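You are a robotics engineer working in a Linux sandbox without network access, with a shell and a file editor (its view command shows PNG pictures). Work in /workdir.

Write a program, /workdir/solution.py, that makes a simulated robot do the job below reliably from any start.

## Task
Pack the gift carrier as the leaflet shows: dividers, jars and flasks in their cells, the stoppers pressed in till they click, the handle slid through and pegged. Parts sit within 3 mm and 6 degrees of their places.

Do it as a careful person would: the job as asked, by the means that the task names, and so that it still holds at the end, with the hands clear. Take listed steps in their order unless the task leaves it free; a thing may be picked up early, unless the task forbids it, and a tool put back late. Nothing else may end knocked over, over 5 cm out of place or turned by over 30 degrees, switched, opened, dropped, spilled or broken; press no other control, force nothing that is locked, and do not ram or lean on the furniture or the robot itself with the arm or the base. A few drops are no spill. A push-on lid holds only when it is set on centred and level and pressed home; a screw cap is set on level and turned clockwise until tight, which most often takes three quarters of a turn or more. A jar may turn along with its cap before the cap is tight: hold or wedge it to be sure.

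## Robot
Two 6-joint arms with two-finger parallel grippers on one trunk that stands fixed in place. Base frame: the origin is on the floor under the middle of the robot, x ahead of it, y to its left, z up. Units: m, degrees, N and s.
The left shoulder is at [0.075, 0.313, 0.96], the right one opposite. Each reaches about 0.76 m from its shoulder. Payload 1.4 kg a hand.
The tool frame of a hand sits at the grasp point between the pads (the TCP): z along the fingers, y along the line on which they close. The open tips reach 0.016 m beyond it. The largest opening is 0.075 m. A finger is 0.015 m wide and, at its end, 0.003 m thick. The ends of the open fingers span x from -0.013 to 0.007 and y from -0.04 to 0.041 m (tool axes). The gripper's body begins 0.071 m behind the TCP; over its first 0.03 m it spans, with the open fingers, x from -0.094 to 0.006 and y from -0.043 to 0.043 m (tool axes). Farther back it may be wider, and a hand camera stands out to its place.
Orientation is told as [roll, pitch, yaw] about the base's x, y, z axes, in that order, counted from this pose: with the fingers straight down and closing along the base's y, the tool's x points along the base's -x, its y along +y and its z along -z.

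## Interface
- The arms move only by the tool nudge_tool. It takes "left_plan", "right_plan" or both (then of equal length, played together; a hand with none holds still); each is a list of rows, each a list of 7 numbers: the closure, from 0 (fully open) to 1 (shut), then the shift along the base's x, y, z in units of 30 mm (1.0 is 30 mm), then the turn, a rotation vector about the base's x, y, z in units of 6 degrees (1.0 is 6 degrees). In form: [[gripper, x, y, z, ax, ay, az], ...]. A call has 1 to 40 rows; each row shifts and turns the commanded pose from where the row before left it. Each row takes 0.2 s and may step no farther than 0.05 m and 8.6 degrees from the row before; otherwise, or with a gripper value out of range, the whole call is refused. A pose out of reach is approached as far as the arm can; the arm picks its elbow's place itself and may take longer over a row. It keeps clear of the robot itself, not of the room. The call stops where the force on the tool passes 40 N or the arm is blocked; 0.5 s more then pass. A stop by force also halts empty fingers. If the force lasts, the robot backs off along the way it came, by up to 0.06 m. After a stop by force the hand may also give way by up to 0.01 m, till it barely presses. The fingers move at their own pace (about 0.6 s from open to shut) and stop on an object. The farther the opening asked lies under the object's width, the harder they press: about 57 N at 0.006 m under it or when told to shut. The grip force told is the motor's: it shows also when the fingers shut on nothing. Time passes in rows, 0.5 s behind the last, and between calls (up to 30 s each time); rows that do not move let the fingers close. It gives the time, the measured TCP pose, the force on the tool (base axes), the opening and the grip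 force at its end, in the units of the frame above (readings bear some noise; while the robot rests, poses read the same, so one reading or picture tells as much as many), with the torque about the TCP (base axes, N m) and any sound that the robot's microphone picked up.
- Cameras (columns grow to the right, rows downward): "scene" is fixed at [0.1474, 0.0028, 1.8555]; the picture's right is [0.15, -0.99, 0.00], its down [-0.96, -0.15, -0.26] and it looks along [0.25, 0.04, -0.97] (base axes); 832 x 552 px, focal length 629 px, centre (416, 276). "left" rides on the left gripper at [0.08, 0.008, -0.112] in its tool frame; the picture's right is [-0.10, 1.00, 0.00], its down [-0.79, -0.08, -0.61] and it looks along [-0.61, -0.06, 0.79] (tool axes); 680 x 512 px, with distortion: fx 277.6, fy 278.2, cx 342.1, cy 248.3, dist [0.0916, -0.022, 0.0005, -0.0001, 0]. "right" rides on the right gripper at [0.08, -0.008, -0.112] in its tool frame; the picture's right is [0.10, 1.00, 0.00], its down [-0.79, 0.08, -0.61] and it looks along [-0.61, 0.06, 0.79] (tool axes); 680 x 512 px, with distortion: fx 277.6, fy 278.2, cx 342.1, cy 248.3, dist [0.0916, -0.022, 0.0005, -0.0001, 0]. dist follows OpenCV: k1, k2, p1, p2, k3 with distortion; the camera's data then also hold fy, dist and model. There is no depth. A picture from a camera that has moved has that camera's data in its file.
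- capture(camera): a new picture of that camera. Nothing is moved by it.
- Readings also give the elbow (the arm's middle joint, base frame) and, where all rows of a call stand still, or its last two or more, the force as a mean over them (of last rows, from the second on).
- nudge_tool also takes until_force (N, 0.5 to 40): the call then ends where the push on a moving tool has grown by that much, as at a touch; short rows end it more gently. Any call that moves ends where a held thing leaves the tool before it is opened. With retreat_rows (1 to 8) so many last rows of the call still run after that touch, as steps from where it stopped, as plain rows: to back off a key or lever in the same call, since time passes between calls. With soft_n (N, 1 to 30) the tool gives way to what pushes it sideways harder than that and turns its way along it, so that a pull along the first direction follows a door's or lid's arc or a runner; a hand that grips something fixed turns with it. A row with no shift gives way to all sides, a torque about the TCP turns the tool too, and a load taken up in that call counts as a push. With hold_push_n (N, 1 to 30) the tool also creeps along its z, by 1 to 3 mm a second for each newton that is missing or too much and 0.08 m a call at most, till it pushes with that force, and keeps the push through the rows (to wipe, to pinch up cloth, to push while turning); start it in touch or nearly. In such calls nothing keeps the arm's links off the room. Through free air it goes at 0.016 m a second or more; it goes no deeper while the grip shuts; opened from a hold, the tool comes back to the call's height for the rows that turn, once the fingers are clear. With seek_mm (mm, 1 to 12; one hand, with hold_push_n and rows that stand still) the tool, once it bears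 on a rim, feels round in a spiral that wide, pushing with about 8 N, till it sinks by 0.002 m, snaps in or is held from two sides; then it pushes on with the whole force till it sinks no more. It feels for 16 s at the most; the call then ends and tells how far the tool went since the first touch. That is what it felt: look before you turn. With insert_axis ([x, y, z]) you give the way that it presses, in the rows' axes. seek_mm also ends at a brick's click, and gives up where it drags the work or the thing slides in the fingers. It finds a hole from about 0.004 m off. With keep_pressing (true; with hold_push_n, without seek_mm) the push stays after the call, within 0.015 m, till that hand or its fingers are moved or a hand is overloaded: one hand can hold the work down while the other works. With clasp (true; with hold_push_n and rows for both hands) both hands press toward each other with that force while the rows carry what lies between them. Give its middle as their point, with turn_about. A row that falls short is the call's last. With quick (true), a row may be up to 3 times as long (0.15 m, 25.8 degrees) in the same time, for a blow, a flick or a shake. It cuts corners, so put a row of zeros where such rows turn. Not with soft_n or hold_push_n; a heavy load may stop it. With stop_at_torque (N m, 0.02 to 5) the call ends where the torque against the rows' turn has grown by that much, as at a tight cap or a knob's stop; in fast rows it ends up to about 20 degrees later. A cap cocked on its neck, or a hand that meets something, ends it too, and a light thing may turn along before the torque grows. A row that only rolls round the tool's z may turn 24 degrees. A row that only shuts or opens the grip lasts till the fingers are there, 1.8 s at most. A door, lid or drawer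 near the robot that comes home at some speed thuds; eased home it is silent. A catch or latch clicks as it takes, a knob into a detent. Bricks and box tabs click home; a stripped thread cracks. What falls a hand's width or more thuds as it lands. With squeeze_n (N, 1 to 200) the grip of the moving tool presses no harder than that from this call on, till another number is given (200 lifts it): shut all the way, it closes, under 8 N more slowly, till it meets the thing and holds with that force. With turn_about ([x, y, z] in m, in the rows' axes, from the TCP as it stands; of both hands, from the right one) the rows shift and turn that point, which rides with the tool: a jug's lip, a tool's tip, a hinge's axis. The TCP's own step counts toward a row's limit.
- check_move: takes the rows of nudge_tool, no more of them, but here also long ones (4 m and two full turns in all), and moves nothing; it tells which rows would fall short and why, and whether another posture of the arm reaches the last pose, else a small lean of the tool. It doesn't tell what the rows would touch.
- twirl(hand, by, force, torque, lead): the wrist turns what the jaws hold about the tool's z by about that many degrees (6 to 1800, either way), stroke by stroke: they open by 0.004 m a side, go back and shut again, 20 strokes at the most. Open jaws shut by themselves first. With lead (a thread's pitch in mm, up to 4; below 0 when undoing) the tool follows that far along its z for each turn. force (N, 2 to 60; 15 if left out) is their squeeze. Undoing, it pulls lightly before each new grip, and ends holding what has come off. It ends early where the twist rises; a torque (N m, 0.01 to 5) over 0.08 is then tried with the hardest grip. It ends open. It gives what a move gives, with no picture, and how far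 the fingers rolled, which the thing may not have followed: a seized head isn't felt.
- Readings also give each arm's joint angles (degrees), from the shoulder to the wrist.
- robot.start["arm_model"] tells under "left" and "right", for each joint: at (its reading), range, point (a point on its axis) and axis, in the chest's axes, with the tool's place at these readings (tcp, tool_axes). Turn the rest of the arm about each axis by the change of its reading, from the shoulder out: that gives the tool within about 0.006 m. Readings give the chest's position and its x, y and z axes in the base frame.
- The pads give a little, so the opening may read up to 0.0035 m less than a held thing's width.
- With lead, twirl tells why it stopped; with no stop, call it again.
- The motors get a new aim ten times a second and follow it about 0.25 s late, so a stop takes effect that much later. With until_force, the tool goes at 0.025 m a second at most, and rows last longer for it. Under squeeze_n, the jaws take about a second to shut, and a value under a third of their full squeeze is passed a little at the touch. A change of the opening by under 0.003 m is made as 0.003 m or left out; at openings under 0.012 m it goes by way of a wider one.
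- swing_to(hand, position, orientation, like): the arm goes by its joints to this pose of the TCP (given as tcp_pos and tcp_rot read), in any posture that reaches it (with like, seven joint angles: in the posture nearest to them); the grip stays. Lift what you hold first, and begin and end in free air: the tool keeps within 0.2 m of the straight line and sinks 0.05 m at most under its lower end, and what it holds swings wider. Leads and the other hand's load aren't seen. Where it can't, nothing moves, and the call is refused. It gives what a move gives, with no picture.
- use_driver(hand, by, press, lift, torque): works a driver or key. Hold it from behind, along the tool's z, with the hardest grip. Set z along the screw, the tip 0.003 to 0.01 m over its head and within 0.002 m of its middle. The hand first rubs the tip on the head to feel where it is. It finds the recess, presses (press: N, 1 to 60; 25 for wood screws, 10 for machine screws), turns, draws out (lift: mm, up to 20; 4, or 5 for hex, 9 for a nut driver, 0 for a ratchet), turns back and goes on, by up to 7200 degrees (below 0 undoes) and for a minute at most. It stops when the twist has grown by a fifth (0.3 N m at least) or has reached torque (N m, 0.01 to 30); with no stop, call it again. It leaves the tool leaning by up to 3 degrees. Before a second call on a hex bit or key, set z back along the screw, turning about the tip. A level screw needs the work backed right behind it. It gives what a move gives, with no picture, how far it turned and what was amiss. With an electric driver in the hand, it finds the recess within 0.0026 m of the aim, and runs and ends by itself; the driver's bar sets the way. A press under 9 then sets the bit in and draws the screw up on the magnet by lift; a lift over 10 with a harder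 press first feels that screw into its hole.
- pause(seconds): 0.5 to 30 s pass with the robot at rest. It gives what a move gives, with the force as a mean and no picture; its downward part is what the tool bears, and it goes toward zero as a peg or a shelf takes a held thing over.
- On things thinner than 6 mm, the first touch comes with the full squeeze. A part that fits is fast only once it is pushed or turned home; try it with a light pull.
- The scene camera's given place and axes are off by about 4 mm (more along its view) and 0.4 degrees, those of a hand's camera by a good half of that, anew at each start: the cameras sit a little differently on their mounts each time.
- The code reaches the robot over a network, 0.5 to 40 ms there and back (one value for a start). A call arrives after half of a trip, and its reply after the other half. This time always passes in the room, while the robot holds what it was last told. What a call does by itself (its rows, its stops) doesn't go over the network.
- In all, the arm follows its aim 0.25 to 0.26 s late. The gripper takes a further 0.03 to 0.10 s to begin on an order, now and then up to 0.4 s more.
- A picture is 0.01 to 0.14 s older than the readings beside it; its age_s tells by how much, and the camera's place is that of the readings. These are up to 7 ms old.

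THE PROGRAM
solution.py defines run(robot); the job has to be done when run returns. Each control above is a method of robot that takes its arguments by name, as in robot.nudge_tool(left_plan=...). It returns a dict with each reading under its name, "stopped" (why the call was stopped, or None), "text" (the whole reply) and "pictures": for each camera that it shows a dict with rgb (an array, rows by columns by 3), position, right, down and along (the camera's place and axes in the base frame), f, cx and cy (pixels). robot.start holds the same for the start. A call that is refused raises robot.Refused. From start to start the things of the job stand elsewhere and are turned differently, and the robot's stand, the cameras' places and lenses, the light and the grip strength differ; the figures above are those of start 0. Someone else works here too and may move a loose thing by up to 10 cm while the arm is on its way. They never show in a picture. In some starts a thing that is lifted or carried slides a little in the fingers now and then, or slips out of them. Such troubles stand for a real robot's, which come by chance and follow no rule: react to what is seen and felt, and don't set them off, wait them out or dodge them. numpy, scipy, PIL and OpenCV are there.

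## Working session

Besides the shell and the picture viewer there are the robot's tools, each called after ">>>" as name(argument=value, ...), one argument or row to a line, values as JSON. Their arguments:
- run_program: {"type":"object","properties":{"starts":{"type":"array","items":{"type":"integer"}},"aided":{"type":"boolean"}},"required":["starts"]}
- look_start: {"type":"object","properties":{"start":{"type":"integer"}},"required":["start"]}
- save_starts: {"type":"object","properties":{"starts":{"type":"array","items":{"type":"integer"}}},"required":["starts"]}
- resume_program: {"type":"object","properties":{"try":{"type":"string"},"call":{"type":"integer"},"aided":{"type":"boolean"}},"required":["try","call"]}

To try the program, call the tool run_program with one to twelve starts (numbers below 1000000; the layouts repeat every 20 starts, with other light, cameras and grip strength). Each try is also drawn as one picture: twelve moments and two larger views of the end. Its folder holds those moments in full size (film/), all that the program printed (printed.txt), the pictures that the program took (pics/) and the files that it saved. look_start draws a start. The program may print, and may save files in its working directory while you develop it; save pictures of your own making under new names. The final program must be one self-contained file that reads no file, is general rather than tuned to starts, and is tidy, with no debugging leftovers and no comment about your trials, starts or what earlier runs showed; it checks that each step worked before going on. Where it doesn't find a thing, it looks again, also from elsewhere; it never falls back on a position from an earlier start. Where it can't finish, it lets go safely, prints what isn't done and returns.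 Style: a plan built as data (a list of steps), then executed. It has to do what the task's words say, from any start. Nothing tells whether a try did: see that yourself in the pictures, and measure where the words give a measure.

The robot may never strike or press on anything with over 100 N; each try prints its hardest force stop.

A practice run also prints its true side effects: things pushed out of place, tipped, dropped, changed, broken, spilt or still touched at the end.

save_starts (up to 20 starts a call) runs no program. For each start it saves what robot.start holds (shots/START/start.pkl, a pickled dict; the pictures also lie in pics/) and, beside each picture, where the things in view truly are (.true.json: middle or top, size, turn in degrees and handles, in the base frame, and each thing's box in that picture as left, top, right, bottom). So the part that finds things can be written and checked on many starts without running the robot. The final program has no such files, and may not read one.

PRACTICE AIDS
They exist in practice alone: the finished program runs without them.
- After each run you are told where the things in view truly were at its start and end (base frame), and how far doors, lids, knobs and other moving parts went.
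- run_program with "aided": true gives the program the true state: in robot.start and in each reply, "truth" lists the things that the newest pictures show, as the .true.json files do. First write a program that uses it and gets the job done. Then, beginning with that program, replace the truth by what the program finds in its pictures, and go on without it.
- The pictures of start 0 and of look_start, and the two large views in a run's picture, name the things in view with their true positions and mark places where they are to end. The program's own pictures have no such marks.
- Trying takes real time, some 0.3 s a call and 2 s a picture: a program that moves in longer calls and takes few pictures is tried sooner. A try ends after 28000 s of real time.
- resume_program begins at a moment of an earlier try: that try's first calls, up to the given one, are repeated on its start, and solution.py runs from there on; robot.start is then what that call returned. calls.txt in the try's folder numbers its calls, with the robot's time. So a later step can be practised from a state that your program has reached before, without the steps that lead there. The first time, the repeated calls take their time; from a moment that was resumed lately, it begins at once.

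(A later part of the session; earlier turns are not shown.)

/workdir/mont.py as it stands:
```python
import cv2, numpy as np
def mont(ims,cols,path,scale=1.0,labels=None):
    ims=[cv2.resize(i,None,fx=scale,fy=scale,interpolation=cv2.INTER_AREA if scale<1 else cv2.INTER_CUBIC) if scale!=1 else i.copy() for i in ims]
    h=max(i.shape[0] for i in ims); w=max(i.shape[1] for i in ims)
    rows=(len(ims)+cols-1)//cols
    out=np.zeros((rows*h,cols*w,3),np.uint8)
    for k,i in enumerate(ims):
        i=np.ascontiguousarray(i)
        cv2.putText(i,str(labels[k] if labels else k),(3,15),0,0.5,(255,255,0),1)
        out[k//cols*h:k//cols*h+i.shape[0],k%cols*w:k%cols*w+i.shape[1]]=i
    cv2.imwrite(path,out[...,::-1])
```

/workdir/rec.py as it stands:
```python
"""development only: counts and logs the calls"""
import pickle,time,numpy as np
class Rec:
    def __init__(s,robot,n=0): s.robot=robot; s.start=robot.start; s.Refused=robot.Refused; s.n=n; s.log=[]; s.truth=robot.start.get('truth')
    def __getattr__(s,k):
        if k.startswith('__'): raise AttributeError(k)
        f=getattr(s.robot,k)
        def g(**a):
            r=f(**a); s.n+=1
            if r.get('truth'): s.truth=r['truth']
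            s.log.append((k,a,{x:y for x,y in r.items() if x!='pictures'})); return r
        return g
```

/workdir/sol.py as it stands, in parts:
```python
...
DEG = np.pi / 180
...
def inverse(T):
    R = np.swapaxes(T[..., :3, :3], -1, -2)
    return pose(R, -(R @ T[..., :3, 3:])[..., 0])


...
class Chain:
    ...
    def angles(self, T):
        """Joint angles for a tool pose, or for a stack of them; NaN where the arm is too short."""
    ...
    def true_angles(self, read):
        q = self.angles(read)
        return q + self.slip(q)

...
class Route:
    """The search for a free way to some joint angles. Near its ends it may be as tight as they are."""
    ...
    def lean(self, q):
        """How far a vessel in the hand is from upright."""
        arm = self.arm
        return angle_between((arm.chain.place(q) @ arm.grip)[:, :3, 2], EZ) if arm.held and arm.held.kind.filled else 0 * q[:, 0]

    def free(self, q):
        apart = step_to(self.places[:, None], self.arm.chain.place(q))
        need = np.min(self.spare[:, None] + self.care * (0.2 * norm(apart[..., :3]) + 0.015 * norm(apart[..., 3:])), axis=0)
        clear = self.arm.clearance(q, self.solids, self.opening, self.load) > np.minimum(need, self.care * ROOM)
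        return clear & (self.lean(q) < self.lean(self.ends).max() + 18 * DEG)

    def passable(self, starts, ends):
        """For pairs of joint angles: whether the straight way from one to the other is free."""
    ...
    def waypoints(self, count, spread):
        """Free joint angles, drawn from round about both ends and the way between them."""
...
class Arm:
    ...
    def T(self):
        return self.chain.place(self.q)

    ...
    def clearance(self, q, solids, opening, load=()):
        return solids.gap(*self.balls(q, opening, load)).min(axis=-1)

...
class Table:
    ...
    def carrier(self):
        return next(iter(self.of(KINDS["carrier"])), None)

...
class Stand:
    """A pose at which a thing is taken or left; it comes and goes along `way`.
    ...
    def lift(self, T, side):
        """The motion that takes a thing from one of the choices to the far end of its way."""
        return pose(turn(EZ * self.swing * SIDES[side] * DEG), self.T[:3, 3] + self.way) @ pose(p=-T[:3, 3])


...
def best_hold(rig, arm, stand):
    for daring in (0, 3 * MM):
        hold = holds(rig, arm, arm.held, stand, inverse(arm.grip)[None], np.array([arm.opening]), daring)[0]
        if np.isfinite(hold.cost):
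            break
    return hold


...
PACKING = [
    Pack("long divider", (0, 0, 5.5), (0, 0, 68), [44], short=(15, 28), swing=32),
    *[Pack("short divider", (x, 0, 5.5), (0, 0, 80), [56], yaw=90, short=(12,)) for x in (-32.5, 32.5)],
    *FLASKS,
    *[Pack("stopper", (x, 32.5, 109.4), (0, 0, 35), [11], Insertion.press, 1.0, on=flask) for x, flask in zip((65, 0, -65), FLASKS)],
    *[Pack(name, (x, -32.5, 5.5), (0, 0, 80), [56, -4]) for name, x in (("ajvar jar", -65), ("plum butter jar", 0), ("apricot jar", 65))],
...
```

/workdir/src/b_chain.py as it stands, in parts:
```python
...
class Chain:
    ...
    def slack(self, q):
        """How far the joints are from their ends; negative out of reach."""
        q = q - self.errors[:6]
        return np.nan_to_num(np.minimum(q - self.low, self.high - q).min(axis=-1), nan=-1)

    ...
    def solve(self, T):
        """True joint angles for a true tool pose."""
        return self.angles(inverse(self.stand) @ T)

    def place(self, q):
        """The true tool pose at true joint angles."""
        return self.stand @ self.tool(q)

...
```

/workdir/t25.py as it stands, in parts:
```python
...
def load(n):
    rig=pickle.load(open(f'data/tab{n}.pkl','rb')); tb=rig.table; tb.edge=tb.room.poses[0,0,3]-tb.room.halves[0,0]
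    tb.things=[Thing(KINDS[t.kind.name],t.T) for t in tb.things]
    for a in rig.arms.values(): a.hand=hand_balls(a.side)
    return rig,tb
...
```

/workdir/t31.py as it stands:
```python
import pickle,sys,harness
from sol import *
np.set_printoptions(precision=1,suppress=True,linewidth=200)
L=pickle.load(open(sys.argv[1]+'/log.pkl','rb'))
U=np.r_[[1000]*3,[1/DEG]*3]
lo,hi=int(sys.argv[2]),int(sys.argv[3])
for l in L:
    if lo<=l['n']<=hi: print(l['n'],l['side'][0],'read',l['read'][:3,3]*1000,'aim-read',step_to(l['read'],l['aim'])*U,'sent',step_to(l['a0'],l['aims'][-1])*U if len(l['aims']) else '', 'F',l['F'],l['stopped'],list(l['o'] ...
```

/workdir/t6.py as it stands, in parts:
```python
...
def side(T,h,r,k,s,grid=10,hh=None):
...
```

View /workdir/v/a.jpg

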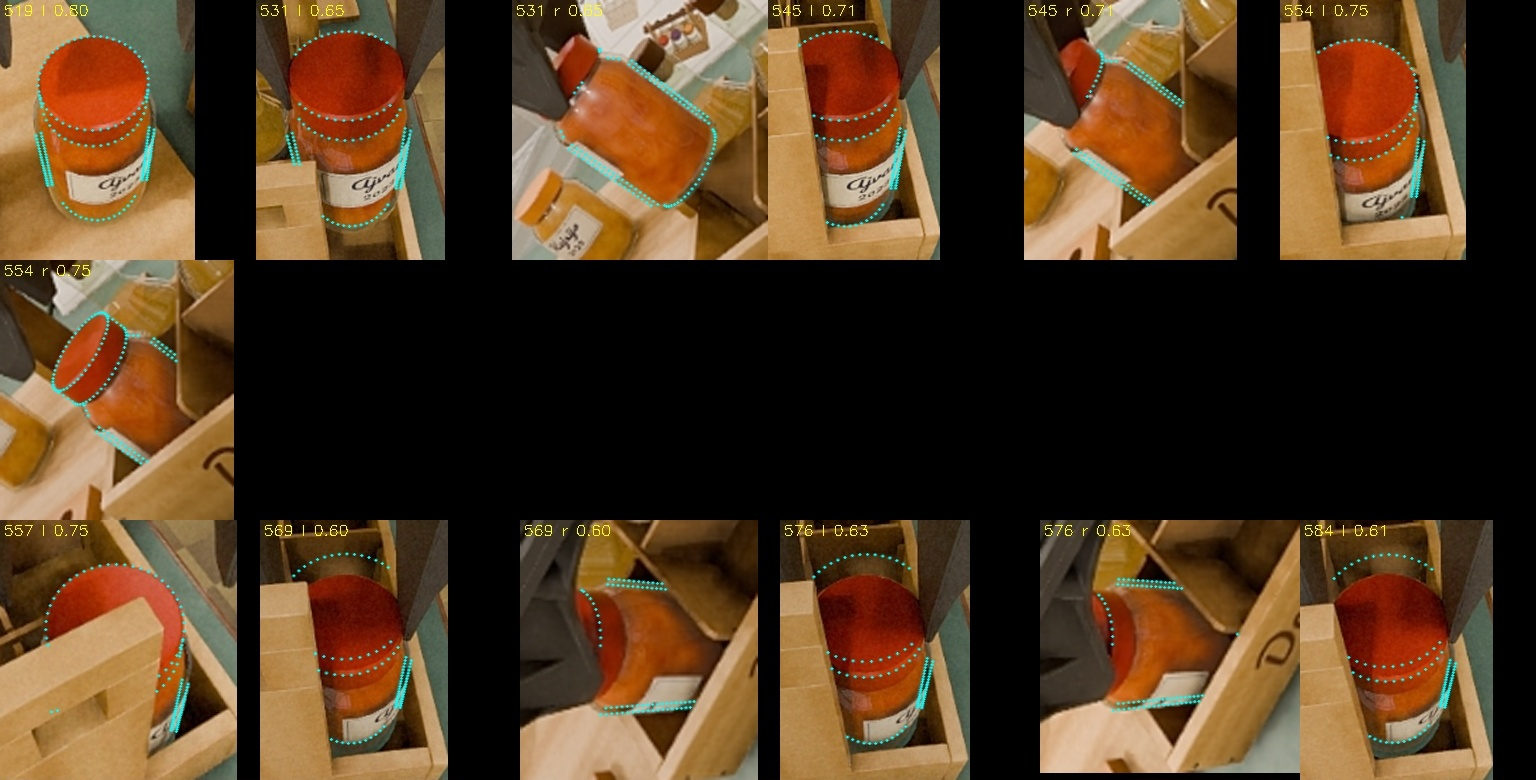

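```bash
cd /workdir && cat src/b_chain.py; cat > t37.py <<'E'
import harness,sys
from dev import *
rig=pickle.load(open(sys.argv[1],'rb'))[0]; arm=rig.holder; step=PACKING[int(sys.argv[2])]; tb=rig.table
stand=Stand(step.place(tb),tb.carrier.T[:3,:3]@step.way,short=step.short,swing=step.swing); hold=best_hold(rig,arm,stand)
goal=arm.chain.solve(stand.lift(hold.T,arm.side)@hold.T@inverse(arm.grip)); print('cost',hold.cost,'q',arm.q/DEG,'goal',goal/DEG,'slack',arm.chain.slack(np.array([arm.q,goal]))/DEG)
r=Route(arm,goal,arm.opening); print('spare',r.spare*1000,r.places[:,:3,3],r.lean(r.ends)/DEG)
q=np.linspace(arm.q,goal,21); print(arm.clearance(q,r.solids,arm.opening,r.load)*1000); print(r.lean(q)/DEG); print(r.free(q)*1)
for count, spread, r.care in ((50, 0, 1), (120, 0.2, 1), (150, 0.45, 0.7), (150, 0.8, 0.5), (200, 0.1, 0.3), (200, 0.5, 0.1)):
    q=r.waypoints(count,spread); print(len(q),[r.passable(e,q).sum() for e in r.ends])
for t in tb.things: print(t.kind.name,t.middle*1000)
E
OMP_NUM_THREADS=1 python t37.py runs/022_start8/tr283.pkl 5
```

```text
# ---------------------------------------------------------------- kinematics

class Chain:
    """Kinematics of one arm, with the errors of its readings.

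    Its six angles are the yaw, three pitches, the wrist's swing and the tool's roll. `errors` holds
    the joints' offsets, their sag under the arm's weight, the camera's seat and the arm's stand, six
    numbers each.
    """

    def __init__(self, start, side):
        model = start["arm_model"][side]
        chest = np.array(start["chest axes"]).T
        real = [0, 1, 3, 4, 5, 6]
        points = np.array(model["point"])[real] @ chest.T + start["chest position"]
        axes = unit(np.array(model["axis"])[real] @ chest.T)
        tool = pose(squared_up(chest @ np.array(model["tool_axes"]).T), chest @ model["tcp"] + start["chest position"])
        wrist = points[4] + axes[4] * ((points[5] - points[4]) @ axes[4])
        self.base = np.array([points[0, 0], points[0, 1], points[1, 2]])
        self.links = norm(np.diff([self.base, *points[1:4], wrist], axis=0))
        self.wrist = carry(inverse(tool), wrist[None])[0]
        here = self.angles(tool)
        sign = np.sign(np.sum(self.frames(here)[2] * axes, axis=1))
        travel = (np.array(model["range"]) - np.array(model["at"])[:, None])[real] * DEG
        ends = here[:, None] + sign[:, None] * travel
        self.low, self.high = ends.min(axis=1), ends.max(axis=1)
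        self.low[2] = 8 * DEG
        look = Rotation.from_euler("xyz", [-37.73, 0, 90 + 5.6 * SIDES[side]], degrees=True)
        self.given_mount = pose(look.as_matrix(), [0.0797, 0.0078 * SIDES[side], -0.112])
        self.errors = np.zeros(24)

    def angles(self, T):
        """Joint angles for a tool pose, or for a stack of them; NaN where the arm is too short."""
        R = T[..., :3, :3]
        w = T[..., :3, 3] + R @ self.wrist - self.base
        yaw = heading(w)
        out = np.stack([np.cos(yaw), np.sin(yaw), 0 * yaw], -1)
        z = R[..., 2]
        dip = np.arctan2(-z[..., 2], dot(z, out))
        swing = np.arcsin(np.clip(dot(z, np.cross(EZ, out)), -1, 1))
        across = np.sin(dip)[..., None] * out + np.cos(dip)[..., None] * EZ
        roll = np.arctan2(dot(across, R[..., 1]), -dot(across, R[..., 0]))
        l0, l1, l2, l3 = self.links
        r = norm(w[..., :2]) - l0 - l3 * np.cos(dip)
        h = -w[..., 2] - l3 * np.sin(dip)
        with np.errstate(invalid="ignore"):
            elbow = np.arccos((r * r + h * h - l1 * l1 - l2 * l2) / (2 * l1 * l2))
        shoulder = np.arctan2(h, r) - np.arctan2(l2 * np.sin(elbow), l1 + l2 * np.cos(elbow))
        return np.stack([yaw, shoulder, elbow, wrap(dip - shoulder - elbow), swing, roll], -1)

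    def frames(self, q):
        """The tool's pose, and a point and the axis of each joint."""
        cos, sin = np.cos(q)[..., None], np.sin(q)[..., None]
        out = cos[..., 0, :] * EX + sin[..., 0, :] * EY
        side = np.cross(EZ, out)
        points, dip = [self.base + 0 * out], 0 * q[..., :1]
        for k, length in enumerate(self.links):
            dip = dip + (q[..., k:k + 1] if k else 0)
            ahead = np.cos(dip) * out - np.sin(dip) * EZ
            points.append(points[-1] + length * ahead)
        across = np.sin(dip) * out + np.cos(dip) * EZ
        z = cos[..., 4, :] * ahead + sin[..., 4, :] * side
        y = cos[..., 4, :] * side - sin[..., 4, :] * ahead
        R = np.stack([sin[..., 5, :] * y - cos[..., 5, :] * across, sin[..., 5, :] * across + cos[..., 5, :] * y, z], -1)
        axes = np.stack([EZ + 0 * out, side, side, side, across, z], -2)
        return pose(R, points[-1] - R @ self.wrist), np.stack(points + points[-1:], -2), axes

    def tool(self, q):
        return self.frames(q)[0]

    def weight(self, q):
        """The torque of the arm's own weight on each joint."""
        tool, points, axes = self.frames(q)
        p = np.moveaxis(points, -2, 0)
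        middles = [(p[1] + p[2]) / 2, (p[2] + p[3]) / 2, p[3], p[4], p[4] + 0.06 * tool[..., :3, 2]]
        torque = np.zeros(q.shape)
        for link, (middle, mass) in enumerate(zip(middles, (1.5, 1.0, 0.5, 0.4, 0.7))):
            about = dot(np.cross(middle[..., None, :] - points, -9.81 * mass * EZ), axes)
            torque[..., :link + 2] += about[..., :link + 2]
        return torque

    def slip(self, q):
        """How far the joints truly lie from their readings."""
        return self.errors[:6] + self.errors[6:12] * self.weight(q)

    def true_angles(self, read):
        q = self.angles(read)
        return q + self.slip(q)

    def as_read(self, q):
        """The tool pose that is read when the joints truly stand at q."""
        return self.tool(q - self.slip(q - self.errors[:6]))

    def slack(self, q):
        """How far the joints are from their ends; negative out of reach."""
        q = q - self.errors[:6]
        return np.nan_to_num(np.minimum(q - self.low, self.high - q).min(axis=-1), nan=-1)

    @property
    def mount(self):
        return stepped(self.given_mount, self.errors[12:18])

    @property
    def stand(self):
        return stepped(np.eye(4), self.errors[18:])

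    def solve(self, T):
        """True joint angles for a true tool pose."""
        return self.angles(inverse(self.stand) @ T)

    def place(self, q):
        """The true tool pose at true joint angles."""
        return self.stand @ self.tool(q)

    def camera(self, read):
        return self.place(self.true_angles(read)) @ self.mount


cost 1.1165582401668352 q [  10.9   -39.73   44.27   80.12  -19.65 -108.49] goal [-43.87 -58.61  65.6   80.59  20.47  98.17] slack [12.54 16.8 ]
spare [29.    5.02] [[0.56 0.33 0.9 ]
 [0.43 0.1  0.95]] [0.69 0.09]
[ 30.    29.67  27.29  12.93  -0.41  -8.38 -12.21 -14.58 -12.36  -7.4   -1.7    6.    11.86   6.98   6.43   1.28  -1.14  -2.6   -2.52  -0.49   6.02]
[ 0.69  4.16  8.27 12.05 15.44 18.39 20.86 22.83 24.27 25.14 25.45 25.18 24.34 22.95 21.01 18.56 15.63 12.26  8.48  4.35  0.09]
[1 1 1 0 0 0 0 0 0 0 0 0 0 0 0 0 0 0 0 0 1]
50 [np.int64(37), np.int64(7)]
120 [np.int64(78), np.int64(28)]
150 [np.int64(110), np.int64(20)]
149 [np.int64(95), np.int64(33)]
200 [np.int64(114), np.int64(52)]
200 [np.int64(109), np.int64(61)]
carrier [391.44  34.89 847.  ]
long divider [390.89  35.47 795.16]
short divider [389.51   2.64 795.53]
short divider [392.14  67.52 795.13]
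handle [ 447.63 -257.15  786.73]
ajvar jar [470.42 250.14 817.88]
plum butter jar [464.64 414.23 817.9 ]
apricot jar [464.27 326.06 818.43]
flask [422.64 -31.06 823.25]
flask [425.22  32.89 823.8 ]
flask [563.52 326.54 859.24]
peg [ 545.37 -361.75  776.12]
peg [ 371.12 -342.21  777.55]
stopper [335.79 266.61 773.96]
stopper [377.27 469.32 774.04]
stopper [345.23 368.5  784.55]
```

```bash
cd /workdir && grep -h "out of reach" runs/*/dev.txt | cut -c1-420 | head; python t31.py runs/022_start4 717 724
```

```text
 308    send l {} -> out of reach ["left hand out of reach, approached as far as the arm can: row 1 (row 1: the arm can't take that pose from this posture; short by 0.0 m and 4.0 degrees)"] F 0.5 -0.5 2.2
 718    send r -> out of reach ['right hand out of reach, approached as far as the arm can: row 1 (row 1: joint 4 at its end (1 is at the shoulder); short by 0.006 m and 2.0 degrees)'] F 3.1 -0.6 -1.4
 718 TROUBLE Trouble the right arm was stopped on its way: out of reach travel<park
Trying again: the right arm was stopped on its way: out of reach
718 r read [ 395.6 -143.4  930.7] aim-read [0. 0. 0. 0. 0. 0.] sent [-117.1 -328.5  101.8  -47.6  -81.1   77.9] F [3.1, -0.6, -1.4] out of reach []
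719 l read [ 255.5  467.2 1033.8] aim-read [-1.1 -3.5  0.3 -0.4 -0.5  0.6] sent [-79.3 379.5 129.  -23.5 -13.  127.9] F [0.9, 0.3, -2.2] None []
720 r read [ 274.4 -457.2 1033.4] aim-read [-0.3 -6.5  1.5 -1.5 -0.5  0.8] sent [-121.5 -320.3  104.2  -46.9  -81.1   76.2] F [0.0, 0.2, -2.0] None []
721 l read [ 486.8  471.6 1050.8] aim-read [ 2.2 -0.2 -0.4 -0.7 -0.4  0.2] sent [234.6   7.7  16.4 -49.6  20.5 126.6] F [-5.2, -3.9, -2.9] None []
723 l read [282.1 489.8 977.7] aim-read [-2.4 -0.2 -0.2  0.8  0.2 -0.7] sent [-209.3   18.2  -73.    -6.4    6.    11.4] F [2.2, 4.2, 1.5] None []
```

```bash
cd /workdir && cat > t38.py <<'E'
import harness,sys
from dev import *
L=pickle.load(open('runs/022_start4/log.pkl','rb')); rig=pickle.load(open('runs/022_start4/tr718.pkl','rb'))[0]; a=rig.arms['right']; c=a.chain
print('low',c.low/DEG,'high',c.high/DEG,'err',c.errors[:6]/DEG); print(rig.reply['right_joint angles'],c.angles(a.read)/DEG)
ls=[l for l in L if l['side']=='right' and l['n']<=720][-3:]
for l in ls: print(l['n'],'a0',c.angles(l['a0'])/DEG,'\n',c.angles(l['aims'][:3])/DEG,'\n last',c.angles(l['aims'][-1])/DEG, 'read',c.angles(l['read'])/DEG)
print(rig.reply['arm_model']['right']['range'] if 'arm_model' in rig.reply else '')
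E
OMP_NUM_THREADS=1 python t38.py
```

```text
low [-148.01 -178.01    8.    -74.24  -88.   -118.  ] high [172.99  27.99 161.26 101.76  88.   118.  ] err [-1.45  0.27  0.15 -0.33  0.04 -0.38]
[-1.9, 49.2, 0.0, 90.9, 87.5, 22.7, 57.2] [ -1.91 -40.78  77.01 101.4   67.29  57.11]
692 a0 [-35.55 -89.46  76.7   94.25   6.02 -36.62] 
 [[-34.53 -87.43  76.69  92.82   7.09 -34.45]
 [-32.78 -85.1   76.9   92.84  10.23 -29.5 ]
 [-30.65 -82.35  77.19  93.06  14.17 -23.38]] 
 last [ -0.77 -43.89  81.3   95.98  69.02  62.44] read [ -1.67 -40.88  77.17 101.17  67.28  57.23]
718 a0 [ -0.77 -43.89  81.3   95.98  69.02  62.44] 
 [[ -1.82 -42.72  78.71  99.2   67.09  57.71]
 [ -3.41 -43.35  77.02 100.89  64.15  52.27]
 [ -5.17 -45.88  77.   100.54  60.99  47.41]] 
 last [-35.55 -89.46  76.7   94.25   6.02 -36.62] read [ -1.91 -40.78  77.01 101.4   67.29  57.11]
720 a0 [ -1.91 -40.78  77.01 101.4   67.29  57.11] 
 [[ -2.6  -41.79  76.99 101.31  66.05  55.19]
 [ -3.98 -43.78  76.98 101.03  63.56  51.36]
 [ -5.71 -46.29  76.96 100.68  60.43  46.54]] 
 last [-35.55 -89.46  76.7   94.25   6.02 -36.62] read [-35.   -89.13  76.71  95.03   6.71 -35.17]
```

```bash
cd /workdir && cat > t39.py <<'E'
import harness,sys,re,glob
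from dev import *
np.set_printoptions(precision=1,suppress=True,linewidth=200,floatmode='fixed')
for run in sorted(glob.glob(sys.argv[1])):
    L=pickle.load(open(run+'/log.pkl','rb'))
    for line in open(run+'/dev.txt'):
        m=re.match(r' *(\d+) (NOT )?done (3|4|5|9|10|11) .*mine (\S+) (\S+) .*true (\S+) (\S+)',line)
        if not m: continue
        n=int(m[1]); rig=pickle.load(open(f'{run}/ck{n}.pkl','rb'))[0]; step=PACKING[int(m[3])]; ls=[l for l in L if l['n']<=n and l['held']]; a=rig.arms[ls[-1]['side']]; C=step.place(rig.table)
        if n-ls[-1]['n']>8: continue
        rows=[l for l in L if ls[-3]['n']<=l['n']<=ls[-1]['n']+1]; out=[]
        for l in rows:
            X=inverse(C)@a.chain.place(a.chain.true_angles(l['read']))@a.grip; out.append(X[:3,3]*1000)
        print(run[-3:],m[3].rjust(2),a.side[0],*out,'tilt',X[:2,2]/DEG,'mine',m[4],m[5],'true',m[6],m[7])
E
OMP_NUM_THREADS=1 python t39.py 'runs/022_start*'
```

```text
t11  3 l [-1.3  0.6  3.4] [0.1 0.9 1.3] [ 1.8  0.5 -0.6] [8.0 2.0 2.1] tilt [-1.5 -0.4] mine 2.1 1.6 true 2.9 1.5
t11  3 r [ 0.0 -1.2  1.9] [ 0.7 -1.0  0.3] [ 1.0 -0.7  0.2] [0.3 1.0 0.8] tilt [0.1 0.0] mine 0.7 0.4 true 1.9 -0.5
t11  4 l [1.1 0.9 4.6] [1.2 0.4 0.8] [ 1.1  0.5 -0.2] [2.8 2.4 0.2] tilt [-0.6 -0.6] mine 0.9 0.6 true 1.9 0.5
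t11  5 l [0.6 0.8 4.7] [-0.2 -2.1  0.5] [-0.5 -1.6  0.0] [2.4 0.4 0.4] tilt [-0.3 -0.3] mine 1.2 -2.5 true 1.9 -2.5
t11  5 l [-0.4  0.0  5.4] [ 0.8 -0.1  0.9] [ 0.7 -0.1 -0.2] [-0.3 -0.9 -2.1] tilt [0.2 0.1] mine 0.5 0.7 true 1.9 1.5
t11  3 r [2.3 1.4 5.8] [ 1.8  0.7 -0.4] [ 1.3  0.7 -0.8] [ 1.8  1.0 -0.7] tilt [-0.0 -0.1] mine 0.9 2.5 true 1.9 2.5
t11  4 r [1.2 0.0 5.6] [0.9 0.5 1.2] [-0.0  0.1 -0.4] [ 0.1  0.0 -0.1] tilt [-0.0  0.4] mine -0.8 1.5 true -1.1 3.5
t11  4 r [2.1 0.1 3.8] [0.8 1.4 0.7] [1.0 1.3 0.1] [-0.9  3.4  1.1] tilt [ 0.3 -0.1] mine -1.5 2.6 true -1.1 3.5
t16  3 l [ 1.1 -0.2  3.6] [1.0 0.0 0.2] [ 1.7 -0.7 -0.1] [ 4.1 -2.1 -1.6] tilt [-0.9  0.6] mine 0.6 -0.2 true 0.3 0.6
t16  4 l [-0.4  1.0  2.6] [-1.2 -0.7 -0.9] [-2.1 -0.1 -1.0] [-0.7  2.7 -2.7] tilt [-0.1 -0.5] mine -1.5 -0.4 true -1.7 -0.5
t16  5 l [0.6 1.2 5.0] [1.2 0.0 1.1] [0.8 0.6 0.0] [ 2.3  1.6 -1.6] tilt [-0.4 -0.4] mine 1.7 1.7 true 2.3 0.4
t16  5 l [-2.0 -0.2  2.0] [-1.2 -0.1 -0.1] [-0.5 -0.5 -0.3] [ 1.2 -0.8 -1.1] tilt [-0.1  0.1] mine -0.9 0.6 true -0.7 0.4
t16  9 l [-0.1  0.6  3.2] [-0.2  0.7  1.1] [-1.5  1.3  0.8] [-1.1  1.2  1.1] tilt [ 0.1 -0.3] mine 1.3 -0.0 true 2.5 -0.6
t16 10 l [ 0.3 -0.9  3.4] [ 0.3 -0.9 -0.2] [ 0.5 -1.1 -0.4] [ 1.0 -1.2 -1.3] tilt [ 0.1 -0.1] mine 0.3 -0.2 true 0.5 0.5
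t16 11 l [ 0.9 -1.0  4.3] [ 0.5 -0.8  1.4] [1.7 0.5 0.8] [5.9 3.7 2.7] tilt [-0.9 -0.8] mine 2.2 0.1 true 2.5 0.7
t16 11 r [ 0.7 -1.1  3.4] [ 0.2 -0.5 -0.0] [ 0.7  0.2 -0.4] [ 1.5  1.3 -0.7] tilt [-0.2 -0.0] mine -0.5 0.2 true 0.5 0.6
t19  3 l [1.4 0.6 4.4] [-0.4 -1.2 -0.9] [-0.3 -1.1 -1.1] [5.5 3.1 2.2] tilt [-1.4 -0.5] mine -0.2 -0.5 true -0.5 0.4
t19  4 l [ 0.8 -0.5  3.7] [ 0.1 -0.8 -0.2] [-0.3 -0.3 -0.3] [2.7 2.9 0.4] tilt [-0.8 -0.6] mine -0.2 1.3 true -0.5 1.5
t19  5 l [1.8 0.1 3.9] [ 0.6 -0.1 -0.3] [ 1.5 -0.4 -0.5] [ 2.7  1.4 -0.5] tilt [-0.4 -0.4] mine 1.4 -1.1 true 0.5 0.6
t19  3 r [0.2 0.5 3.4] [ 0.5  0.5 -0.3] [ 1.1  0.9 -0.4] [ 0.2  0.7 -0.5] tilt [-0.1 -0.2] mine -0.7 1.3 true -0.5 1.4
t19  5 l [-1.1  1.3  3.4] [-1.5 -0.7  0.5] [-1.9 -0.4  0.1] [-0.8  1.5  0.3] tilt [ 0.0 -0.3] mine -0.8 -0.5 true -1.5 -0.3
t19  9 l [0.7 0.5 3.0] [ 0.7 -0.3  0.2] [ 0.2 -0.1 -0.2] [-0.4  1.0 -1.3] tilt [ 0.2 -0.4] mine 0.3 0.4 true 0.3 0.6
t19 10 l [-1.5  1.5  2.0] [-0.4  1.0 -0.0] [ 0.9  0.0 -0.5] [ 1.3  0.9 -1.0] tilt [-0.4 -0.2] mine 0.5 0.2 true 0.3 0.5
t19 11 l [ 1.1 -0.9  3.3] [ 1.1 -1.4  0.1] [ 0.8 -1.0  0.1] [5.1 2.7 1.2] tilt [-0.8 -0.6] mine -0.6 -0.3 true -0.7 -0.6
rt3  3 l [0.9 0.3 3.7] [0.4 0.8 0.6] [ 1.3 -0.1  0.3] [4.2 0.9 0.2] tilt [-0.9 -0.0] mine 2.0 -0.4 true 3.1 -0.9
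rt3  4 l [0.9 2.2 5.4] [-1.0 -0.9  0.1] [-1.5 -0.6 -0.2] [-1.2 -1.1  0.0] tilt [0.2 0.3] mine 1.0 0.0 true 0.1 0.5
rt3  5 l [-1.0  0.8  3.5] [-1.1  1.2  0.1] [-2.1  2.6 -0.0] [-2.3  4.8  1.4] tilt [ 0.6 -1.3] mine -0.7 0.6 true -0.0 -0.2
rt3  9 l [ 0.0 -0.6  2.0] [ 0.3 -0.9  0.4] [ 0.3 -1.1  0.3] [ 0.3  0.5 -0.3] tilt [ 0.1 -0.4] mine -0.3 -0.0 true -0.3 -0.2
rt3 10 l [ 0.7 -0.7  3.9] [ 0.7 -0.1 -0.2] [ 0.9 -0.4 -0.5] [ 1.1 -0.4 -0.3] tilt [-0.2  0.0] mine -2.8 1.1 true -2.2 1.6
rt3 10 l [-0.8  0.2  3.1] [-0.1  0.4 -0.1] [ 0.1  0.4 -0.6] [ 2.8  3.1 -0.9] tilt [-0.2 -0.1] mine -1.0 1.7 true -1.1 2.5
rt3 11 l [ 0.0 -0.1  3.9] [-0.4  0.3  0.6] [-0.5  0.5  0.2] [-0.7  0.1  0.7] tilt [0.1 0.2] mine -1.0 -0.1 true -1.1 1.2
rt4  3 l [-0.4 -0.7  2.2] [1.1 0.7 1.5] [ 0.7  0.5 -0.1] [5.5 2.4 0.4] tilt [-1.1 -0.1] mine 1.1 0.6 true 0.3 0.6
rt4  4 l [0.4 0.2 3.6] [ 0.8 -0.4  0.1] [ 1.3  0.1 -0.0] [ 3.6  3.4 -0.6] tilt [-0.5 -0.7] mine -0.0 -0.1 true 0.3 -0.5
rt4  5 l [-0.5 -0.9  3.3] [0.8 0.3 0.1] [0.8 0.3 0.1] [ 1.3  1.0 -0.4] tilt [-0.0 -0.1] mine 0.2 0.9 true 1.3 0.4
rt4  9 l [0.5 0.7 4.2] [ 0.3  0.0 -0.0] [ 0.3  0.0 -0.0] [-1.7  2.1  0.4] tilt [ 0.4 -0.5] mine 1.8 -0.1 true 2.5 0.4
rt4 10 l [-1.1  0.3  3.3] [-1.0  0.3  0.1] [-2.2  1.0  0.2] [-0.4  3.2 -0.3] tilt [-0.2 -0.4] mine -0.7 0.9 true -0.6 1.5
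rt5  3 l [-0.6 -1.6  3.6] [ 0.0 -0.0  0.0] [0.6 0.7 0.2] [6.8 6.5 4.4] tilt [-1.6 -1.3] mine 0.9 0.5 true 1.3 0.7
rt5  4 l [ 2.5 -0.3  4.1] [ 1.5 -2.0  0.0] [ 0.9 -1.2  0.1] [3.6 2.8 1.6] tilt [-1.0 -0.7] mine 1.5 -0.9 true 1.3 -0.5
rt5  5 l [-0.8  1.8  1.4] [-1.7  2.8  1.3] [-2.5  3.7  1.2] [-1.0  3.8  2.2] tilt [ 0.1 -1.2] mine -3.8 1.2 true -3.7 1.3
rt5  5 l [1.4 0.8 4.2] [ 0.5 -0.1  1.1] [ 0.7 -0.3  1.0] [ 0.5 -0.3  1.1] tilt [-0.3  0.1] mine 1.8 0.6 true 2.3 1.4
rt5  3 r [-0.1 -0.2  3.2] [ 0.0 -1.4  0.2] [ 0.5 -1.4 -0.2] [-0.0  0.6 -2.0] tilt [-0.0 -0.2] mine -0.9 0.4 true -0.7 0.6
rt5  4 r [ 0.1 -2.9  2.0] [ 0.2 -0.8  0.6] [-0.1 -0.9  0.5] [-3.1  3.3  0.7] tilt [ 0.5 -0.4] mine -2.1 0.0 true -1.7 0.5
rt5  5 l [-2.3  0.1  3.0] [-0.1  0.3  1.5] [-0.3  0.4  1.0] [1.2 2.2 1.3] tilt [ 0.2 -0.3] mine -0.2 2.3 true -0.7 1.4
rt7  3 l [0.8 2.0 3.9] [-0.8  0.3 -0.6] [-0.7  0.6 -0.9] [5.4 3.3 1.9] tilt [-0.9 -0.6] mine 0.3 0.8 true -0.1 0.5
rt7  4 l [0.1 0.1 5.1] [-0.4 -0.1  0.3] [ 0.3 -0.1 -0.0] [2.8 3.5 0.6] tilt [-0.6 -0.7] mine 0.4 1.2 true -0.1 0.5
rt7  5 l [-0.3 -0.0  3.5] [-0.0  0.4 -0.1] [-0.9  1.2 -0.3] [-1.0  7.3  2.5] tilt [ 0.4 -1.8] mine 0.0 1.4 true -0.1 1.5
rt7  3 r [-0.7  1.0  4.6] [ 0.1  0.1 -0.3] [ 0.1  0.1 -0.2] [-0.1  0.0 -0.9] tilt [-0.1  0.1] mine -0.2 1.8 true -0.1 1.5
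rt7  4 r [ 0.1 -0.4  4.2] [-0.3 -0.5  0.7] [-0.3  0.2 -0.3] [-2.4  1.7 -0.3] tilt [ 0.2 -0.3] mine -1.4 2.4 true -1.1 2.5
rt7  4 r [ 0.7 -2.5  5.1] [ 1.3 -1.8 -0.1] [ 1.0 -1.4 -0.2] [ 1.2  0.4 -1.0] tilt [-0.0 -0.1] mine -0.4 -0.3 true -0.1 -0.5
rt7  9 l [0.1 0.3 2.7] [ 0.0  0.5 -0.1] [ 0.0  0.3 -0.2] [-0.4  1.7 -1.2] tilt [ 0.0 -0.2] mine -1.0 2.3 true -1.1 2.5
rt8  3 l [0.6 0.6 4.1] [ 0.0 -0.4  0.3] [ 1.6 -1.6  0.5] [4.5 0.1 0.2] tilt [-1.0  0.0] mine 2.0 -1.2 true 1.9 -1.1
rt8  3 r [0.7 0.4 4.5] [ 1.1 -0.7  0.0] [ 0.5 -0.4 -0.1] [ 0.3 -0.4 -1.4] tilt [0.0 0.0] mine -0.2 1.0 true -1.2 0.7
rt8  4 l [-0.6 -0.9  3.1] [-0.2  0.2  0.1] [ 0.0 -0.2 -0.3] [-0.1 -0.1  0.3] tilt [0.0 0.0] mine 0.8 1.3 true 0.7 1.5
```

```bash
cd /workdir && cat > t40.py <<'E'
import harness,sys,re,glob
from dev import *
np.set_printoptions(precision=1,suppress=True,linewidth=200,floatmode='fixed')
run,n,k=sys.argv[1],int(sys.argv[2]),int(sys.argv[3]); L=pickle.load(open(run+'/log.pkl','rb'))
rig=pickle.load(open(f'{run}/ck{n}.pkl','rb'))[0]; step=PACKING[k]; ls=[l for l in L if l['n']<=n and l['held']]; a=rig.arms[ls[-1]['side']]; C=rig.table.carrier.T@step.seat
for l in [l for l in L if ls[-int(sys.argv[4])]['n']<=l['n']<=ls[-1]['n']+1]:
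    X=inverse(C)@a.chain.place(a.chain.true_angles(l['read']))@a.grip; A=inverse(C)@a.chain.place(a.chain.true_angles(l['aim']))@a.grip
    print(l['n'],X[:3,3]*1000,'tilt',X[:2,2]/DEG,'aim',A[:3,3]*1000,A[:2,2]/DEG,'F',np.array(l['F'])@C[:3,:3])
E
OMP_NUM_THREADS=1 python t40.py runs/022_start19 345 6 19;  OMP_NUM_THREADS=1 python t40.py runs/022_start5 590 8 15
```

```text
322 [-1.2 -0.6 25.7] tilt [0.5 0.6] aim [ 0.5 -0.5 25.9] [0.2 0.3] F [-4.5 -4.7 -0.5]
323 [-1.1 -1.6 20.5] tilt [0.6 0.7] aim [ 0.7 -0.6 21.6] [0.1 0.3] F [3.0 2.6 1.3]
324 [-1.4 -1.8 14.3] tilt [0.7 0.8] aim [ 0.8 -0.2 17.8] [0.0 0.2] F [3.9 4.2 1.2]
325 [-1.3 -0.7  9.4] tilt [0.5 0.7] aim [ 1.3  0.5 15.2] [-0.1  0.1] F [6.6 5.1 1.0]
326 [ 1.4  1.0 12.3] tilt [0.0 0.2] aim [ 1.7  0.5 15.0] [-0.2  0.0] F [-4.0 -3.6 -1.5]
327 [-1.4 -0.1  5.3] tilt [0.4 0.4] aim [ 0.6 -0.2 10.6] [-0.2  0.0] F [6.9 6.6 0.3]
328 [-1.6 -0.0  2.9] tilt [0.4 0.4] aim [ 0.8 -0.1  7.3] [-0.2  0.0] F [5.3 4.5 2.0]
329 [-1.3 -0.4  2.5] tilt [0.4 0.5] aim [ 0.8 -0.2  5.4] [-0.2  0.0] F [2.8 3.1 1.1]
330 [1.3 2.0 0.8] tilt [-0.2 -0.0] aim [ 0.8 -0.2  0.6] [-0.2  0.0] F [4.1 3.1 5.0]
331 [ 1.1  0.4 -0.2] tilt [-0.6 -0.4] aim [-1.1 -2.8 -2.3] [0.1 0.3] F [3.3 3.0 7.9]
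332 [ 1.3  0.8 -0.6] tilt [-0.4 -0.4] aim [-2.8 -4.0 -5.1] [0.6 0.8] F [-6.7 -5.3  3.4]
333 [ 1.4  0.3 -0.8] tilt [-0.2 -0.3] aim [-4.8 -5.5 -7.9] [1.0 1.3] F [-6.2 -5.3  4.4]
334 [-0.4  1.3 -1.6] tilt [-0.3 -0.3] aim [ -6.8  -6.6 -10.8] [1.2 1.8] F [ 1.4  0.4 13.1]
335 [ 1.4  0.2 -2.1] tilt [-0.3 -0.3] aim [ -7.2  -8.5 -13.6] [1.6 2.2] F [-5.8 -4.8  9.9]
336 [ 0.7  1.2 -2.6] tilt [-0.3 -0.2] aim [ -9.3  -9.5 -16.4] [1.9 2.7] F [-4.2 -4.2 13.6]
337 [ 0.2  1.4 -3.2] tilt [-0.4 -0.2] aim [-10.7 -11.4 -19.3] [2.2 3.0] F [-4.1 -5.4 16.6]
338 [ 0.9  1.4 -3.9] tilt [-0.3 -0.2] aim [-11.7 -13.4 -22.1] [2.6 3.4] F [-5.9 -5.1 18.6]
339 [ 0.9  0.6 -5.2] tilt [-0.4 -0.2] aim [-13.3 -15.4 -25.0] [2.9 3.9] F [-5.8 -4.8 20.1]
340 [ 1.2 -1.6  3.5] tilt [-0.2 -0.2] aim [ 0.8 -0.2  5.4] [-0.2  0.0] F [-3.5 -2.3 -3.4]
341 [ 1.2 -1.2  3.8] tilt [-0.1 -0.2] aim [ 0.8 -0.2  5.4] [-0.2  0.0] F [-2.6 -2.2 -2.0]
571 [ 1.2 -1.3 23.4] tilt [0.0 0.3] aim [ 1.1 -0.3 22.0] [0.5 0.1] F [ 1.1 -0.1  2.4]
572 [ 2.1  0.4 19.2] tilt [0.1 0.3] aim [ 1.5 -0.1 17.4] [0.7 0.1] F [-0.1  0.1  1.4]
573 [ 2.5 -1.3 11.6] tilt [0.1 0.7] aim [ 1.2 -1.0 12.9] [0.8 0.1] F [-2.7  3.7  1.8]
574 [ 2.0 -0.5 11.2] tilt [0.3 0.5] aim [ 0.6 -0.9 12.3] [ 0.9 -0.0] F [-4.3  3.0  1.4]
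575 [ 1.4 -0.6  8.6] tilt [0.3 0.5] aim [ 0.9 -0.9  8.5] [ 0.9 -0.0] F [-1.5  2.6  1.3]
576 [ 1.8 -0.3  4.8] tilt [0.2 0.3] aim [ 0.9 -0.9  4.3] [ 0.9 -0.0] F [ 1.3 -0.8  0.5]
577 [ 1.5 -0.5  3.0] tilt [0.3 0.3] aim [ 0.9 -0.9  2.0] [ 0.9 -0.0] F [-2.0  2.3  0.8]
578 [1.4 0.1 0.1] tilt [0.4 0.1] aim [ 0.9 -0.9 -2.3] [ 0.9 -0.0] F [-3.4  3.7  7.4]
579 [ 1.6  0.3 -0.4] tilt [ 0.5 -0.1] aim [ 1.2 -1.8 -5.3] [0.8 0.0] F [-2.3  1.8  9.5]
580 [ 1.2  0.0 -1.2] tilt [ 0.7 -0.4] aim [ 1.3 -2.9 -8.3] [0.8 0.2] F [-1.9  2.4 11.5]
581 [ 1.0  0.6 -2.0] tilt [ 0.8 -0.3] aim [  1.8  -3.7 -11.2] [0.6 0.6] F [ 5.3 -5.9 11.5]
582 [ 0.9  0.1 -2.7] tilt [ 0.8 -0.3] aim [  2.4  -5.0 -14.2] [0.4 0.9] F [ 1.2 -0.5 17.1]
583 [ 0.2 -0.4 -3.1] tilt [ 0.7 -0.3] aim [  3.1  -5.8 -17.2] [0.1 1.3] F [ 3.1 -3.1 18.3]
584 [ 1.3  0.1 -4.5] tilt [ 0.8 -0.5] aim [  4.5  -6.3 -20.1] [-0.0  1.6] F [ 4.5 -4.6 21.7]
585 [ 1.6 -0.7  0.2] tilt [0.5 0.4] aim [ 0.9 -0.9  2.0] [ 0.9 -0.0] F [ 3.9 -5.2 -4.1]
586 [ 1.0 -0.7  0.6] tilt [0.5 0.3] aim [ 0.9 -0.9  2.0] [ 0.9 -0.0] F [ 2.2 -3.2 -1.1]
```

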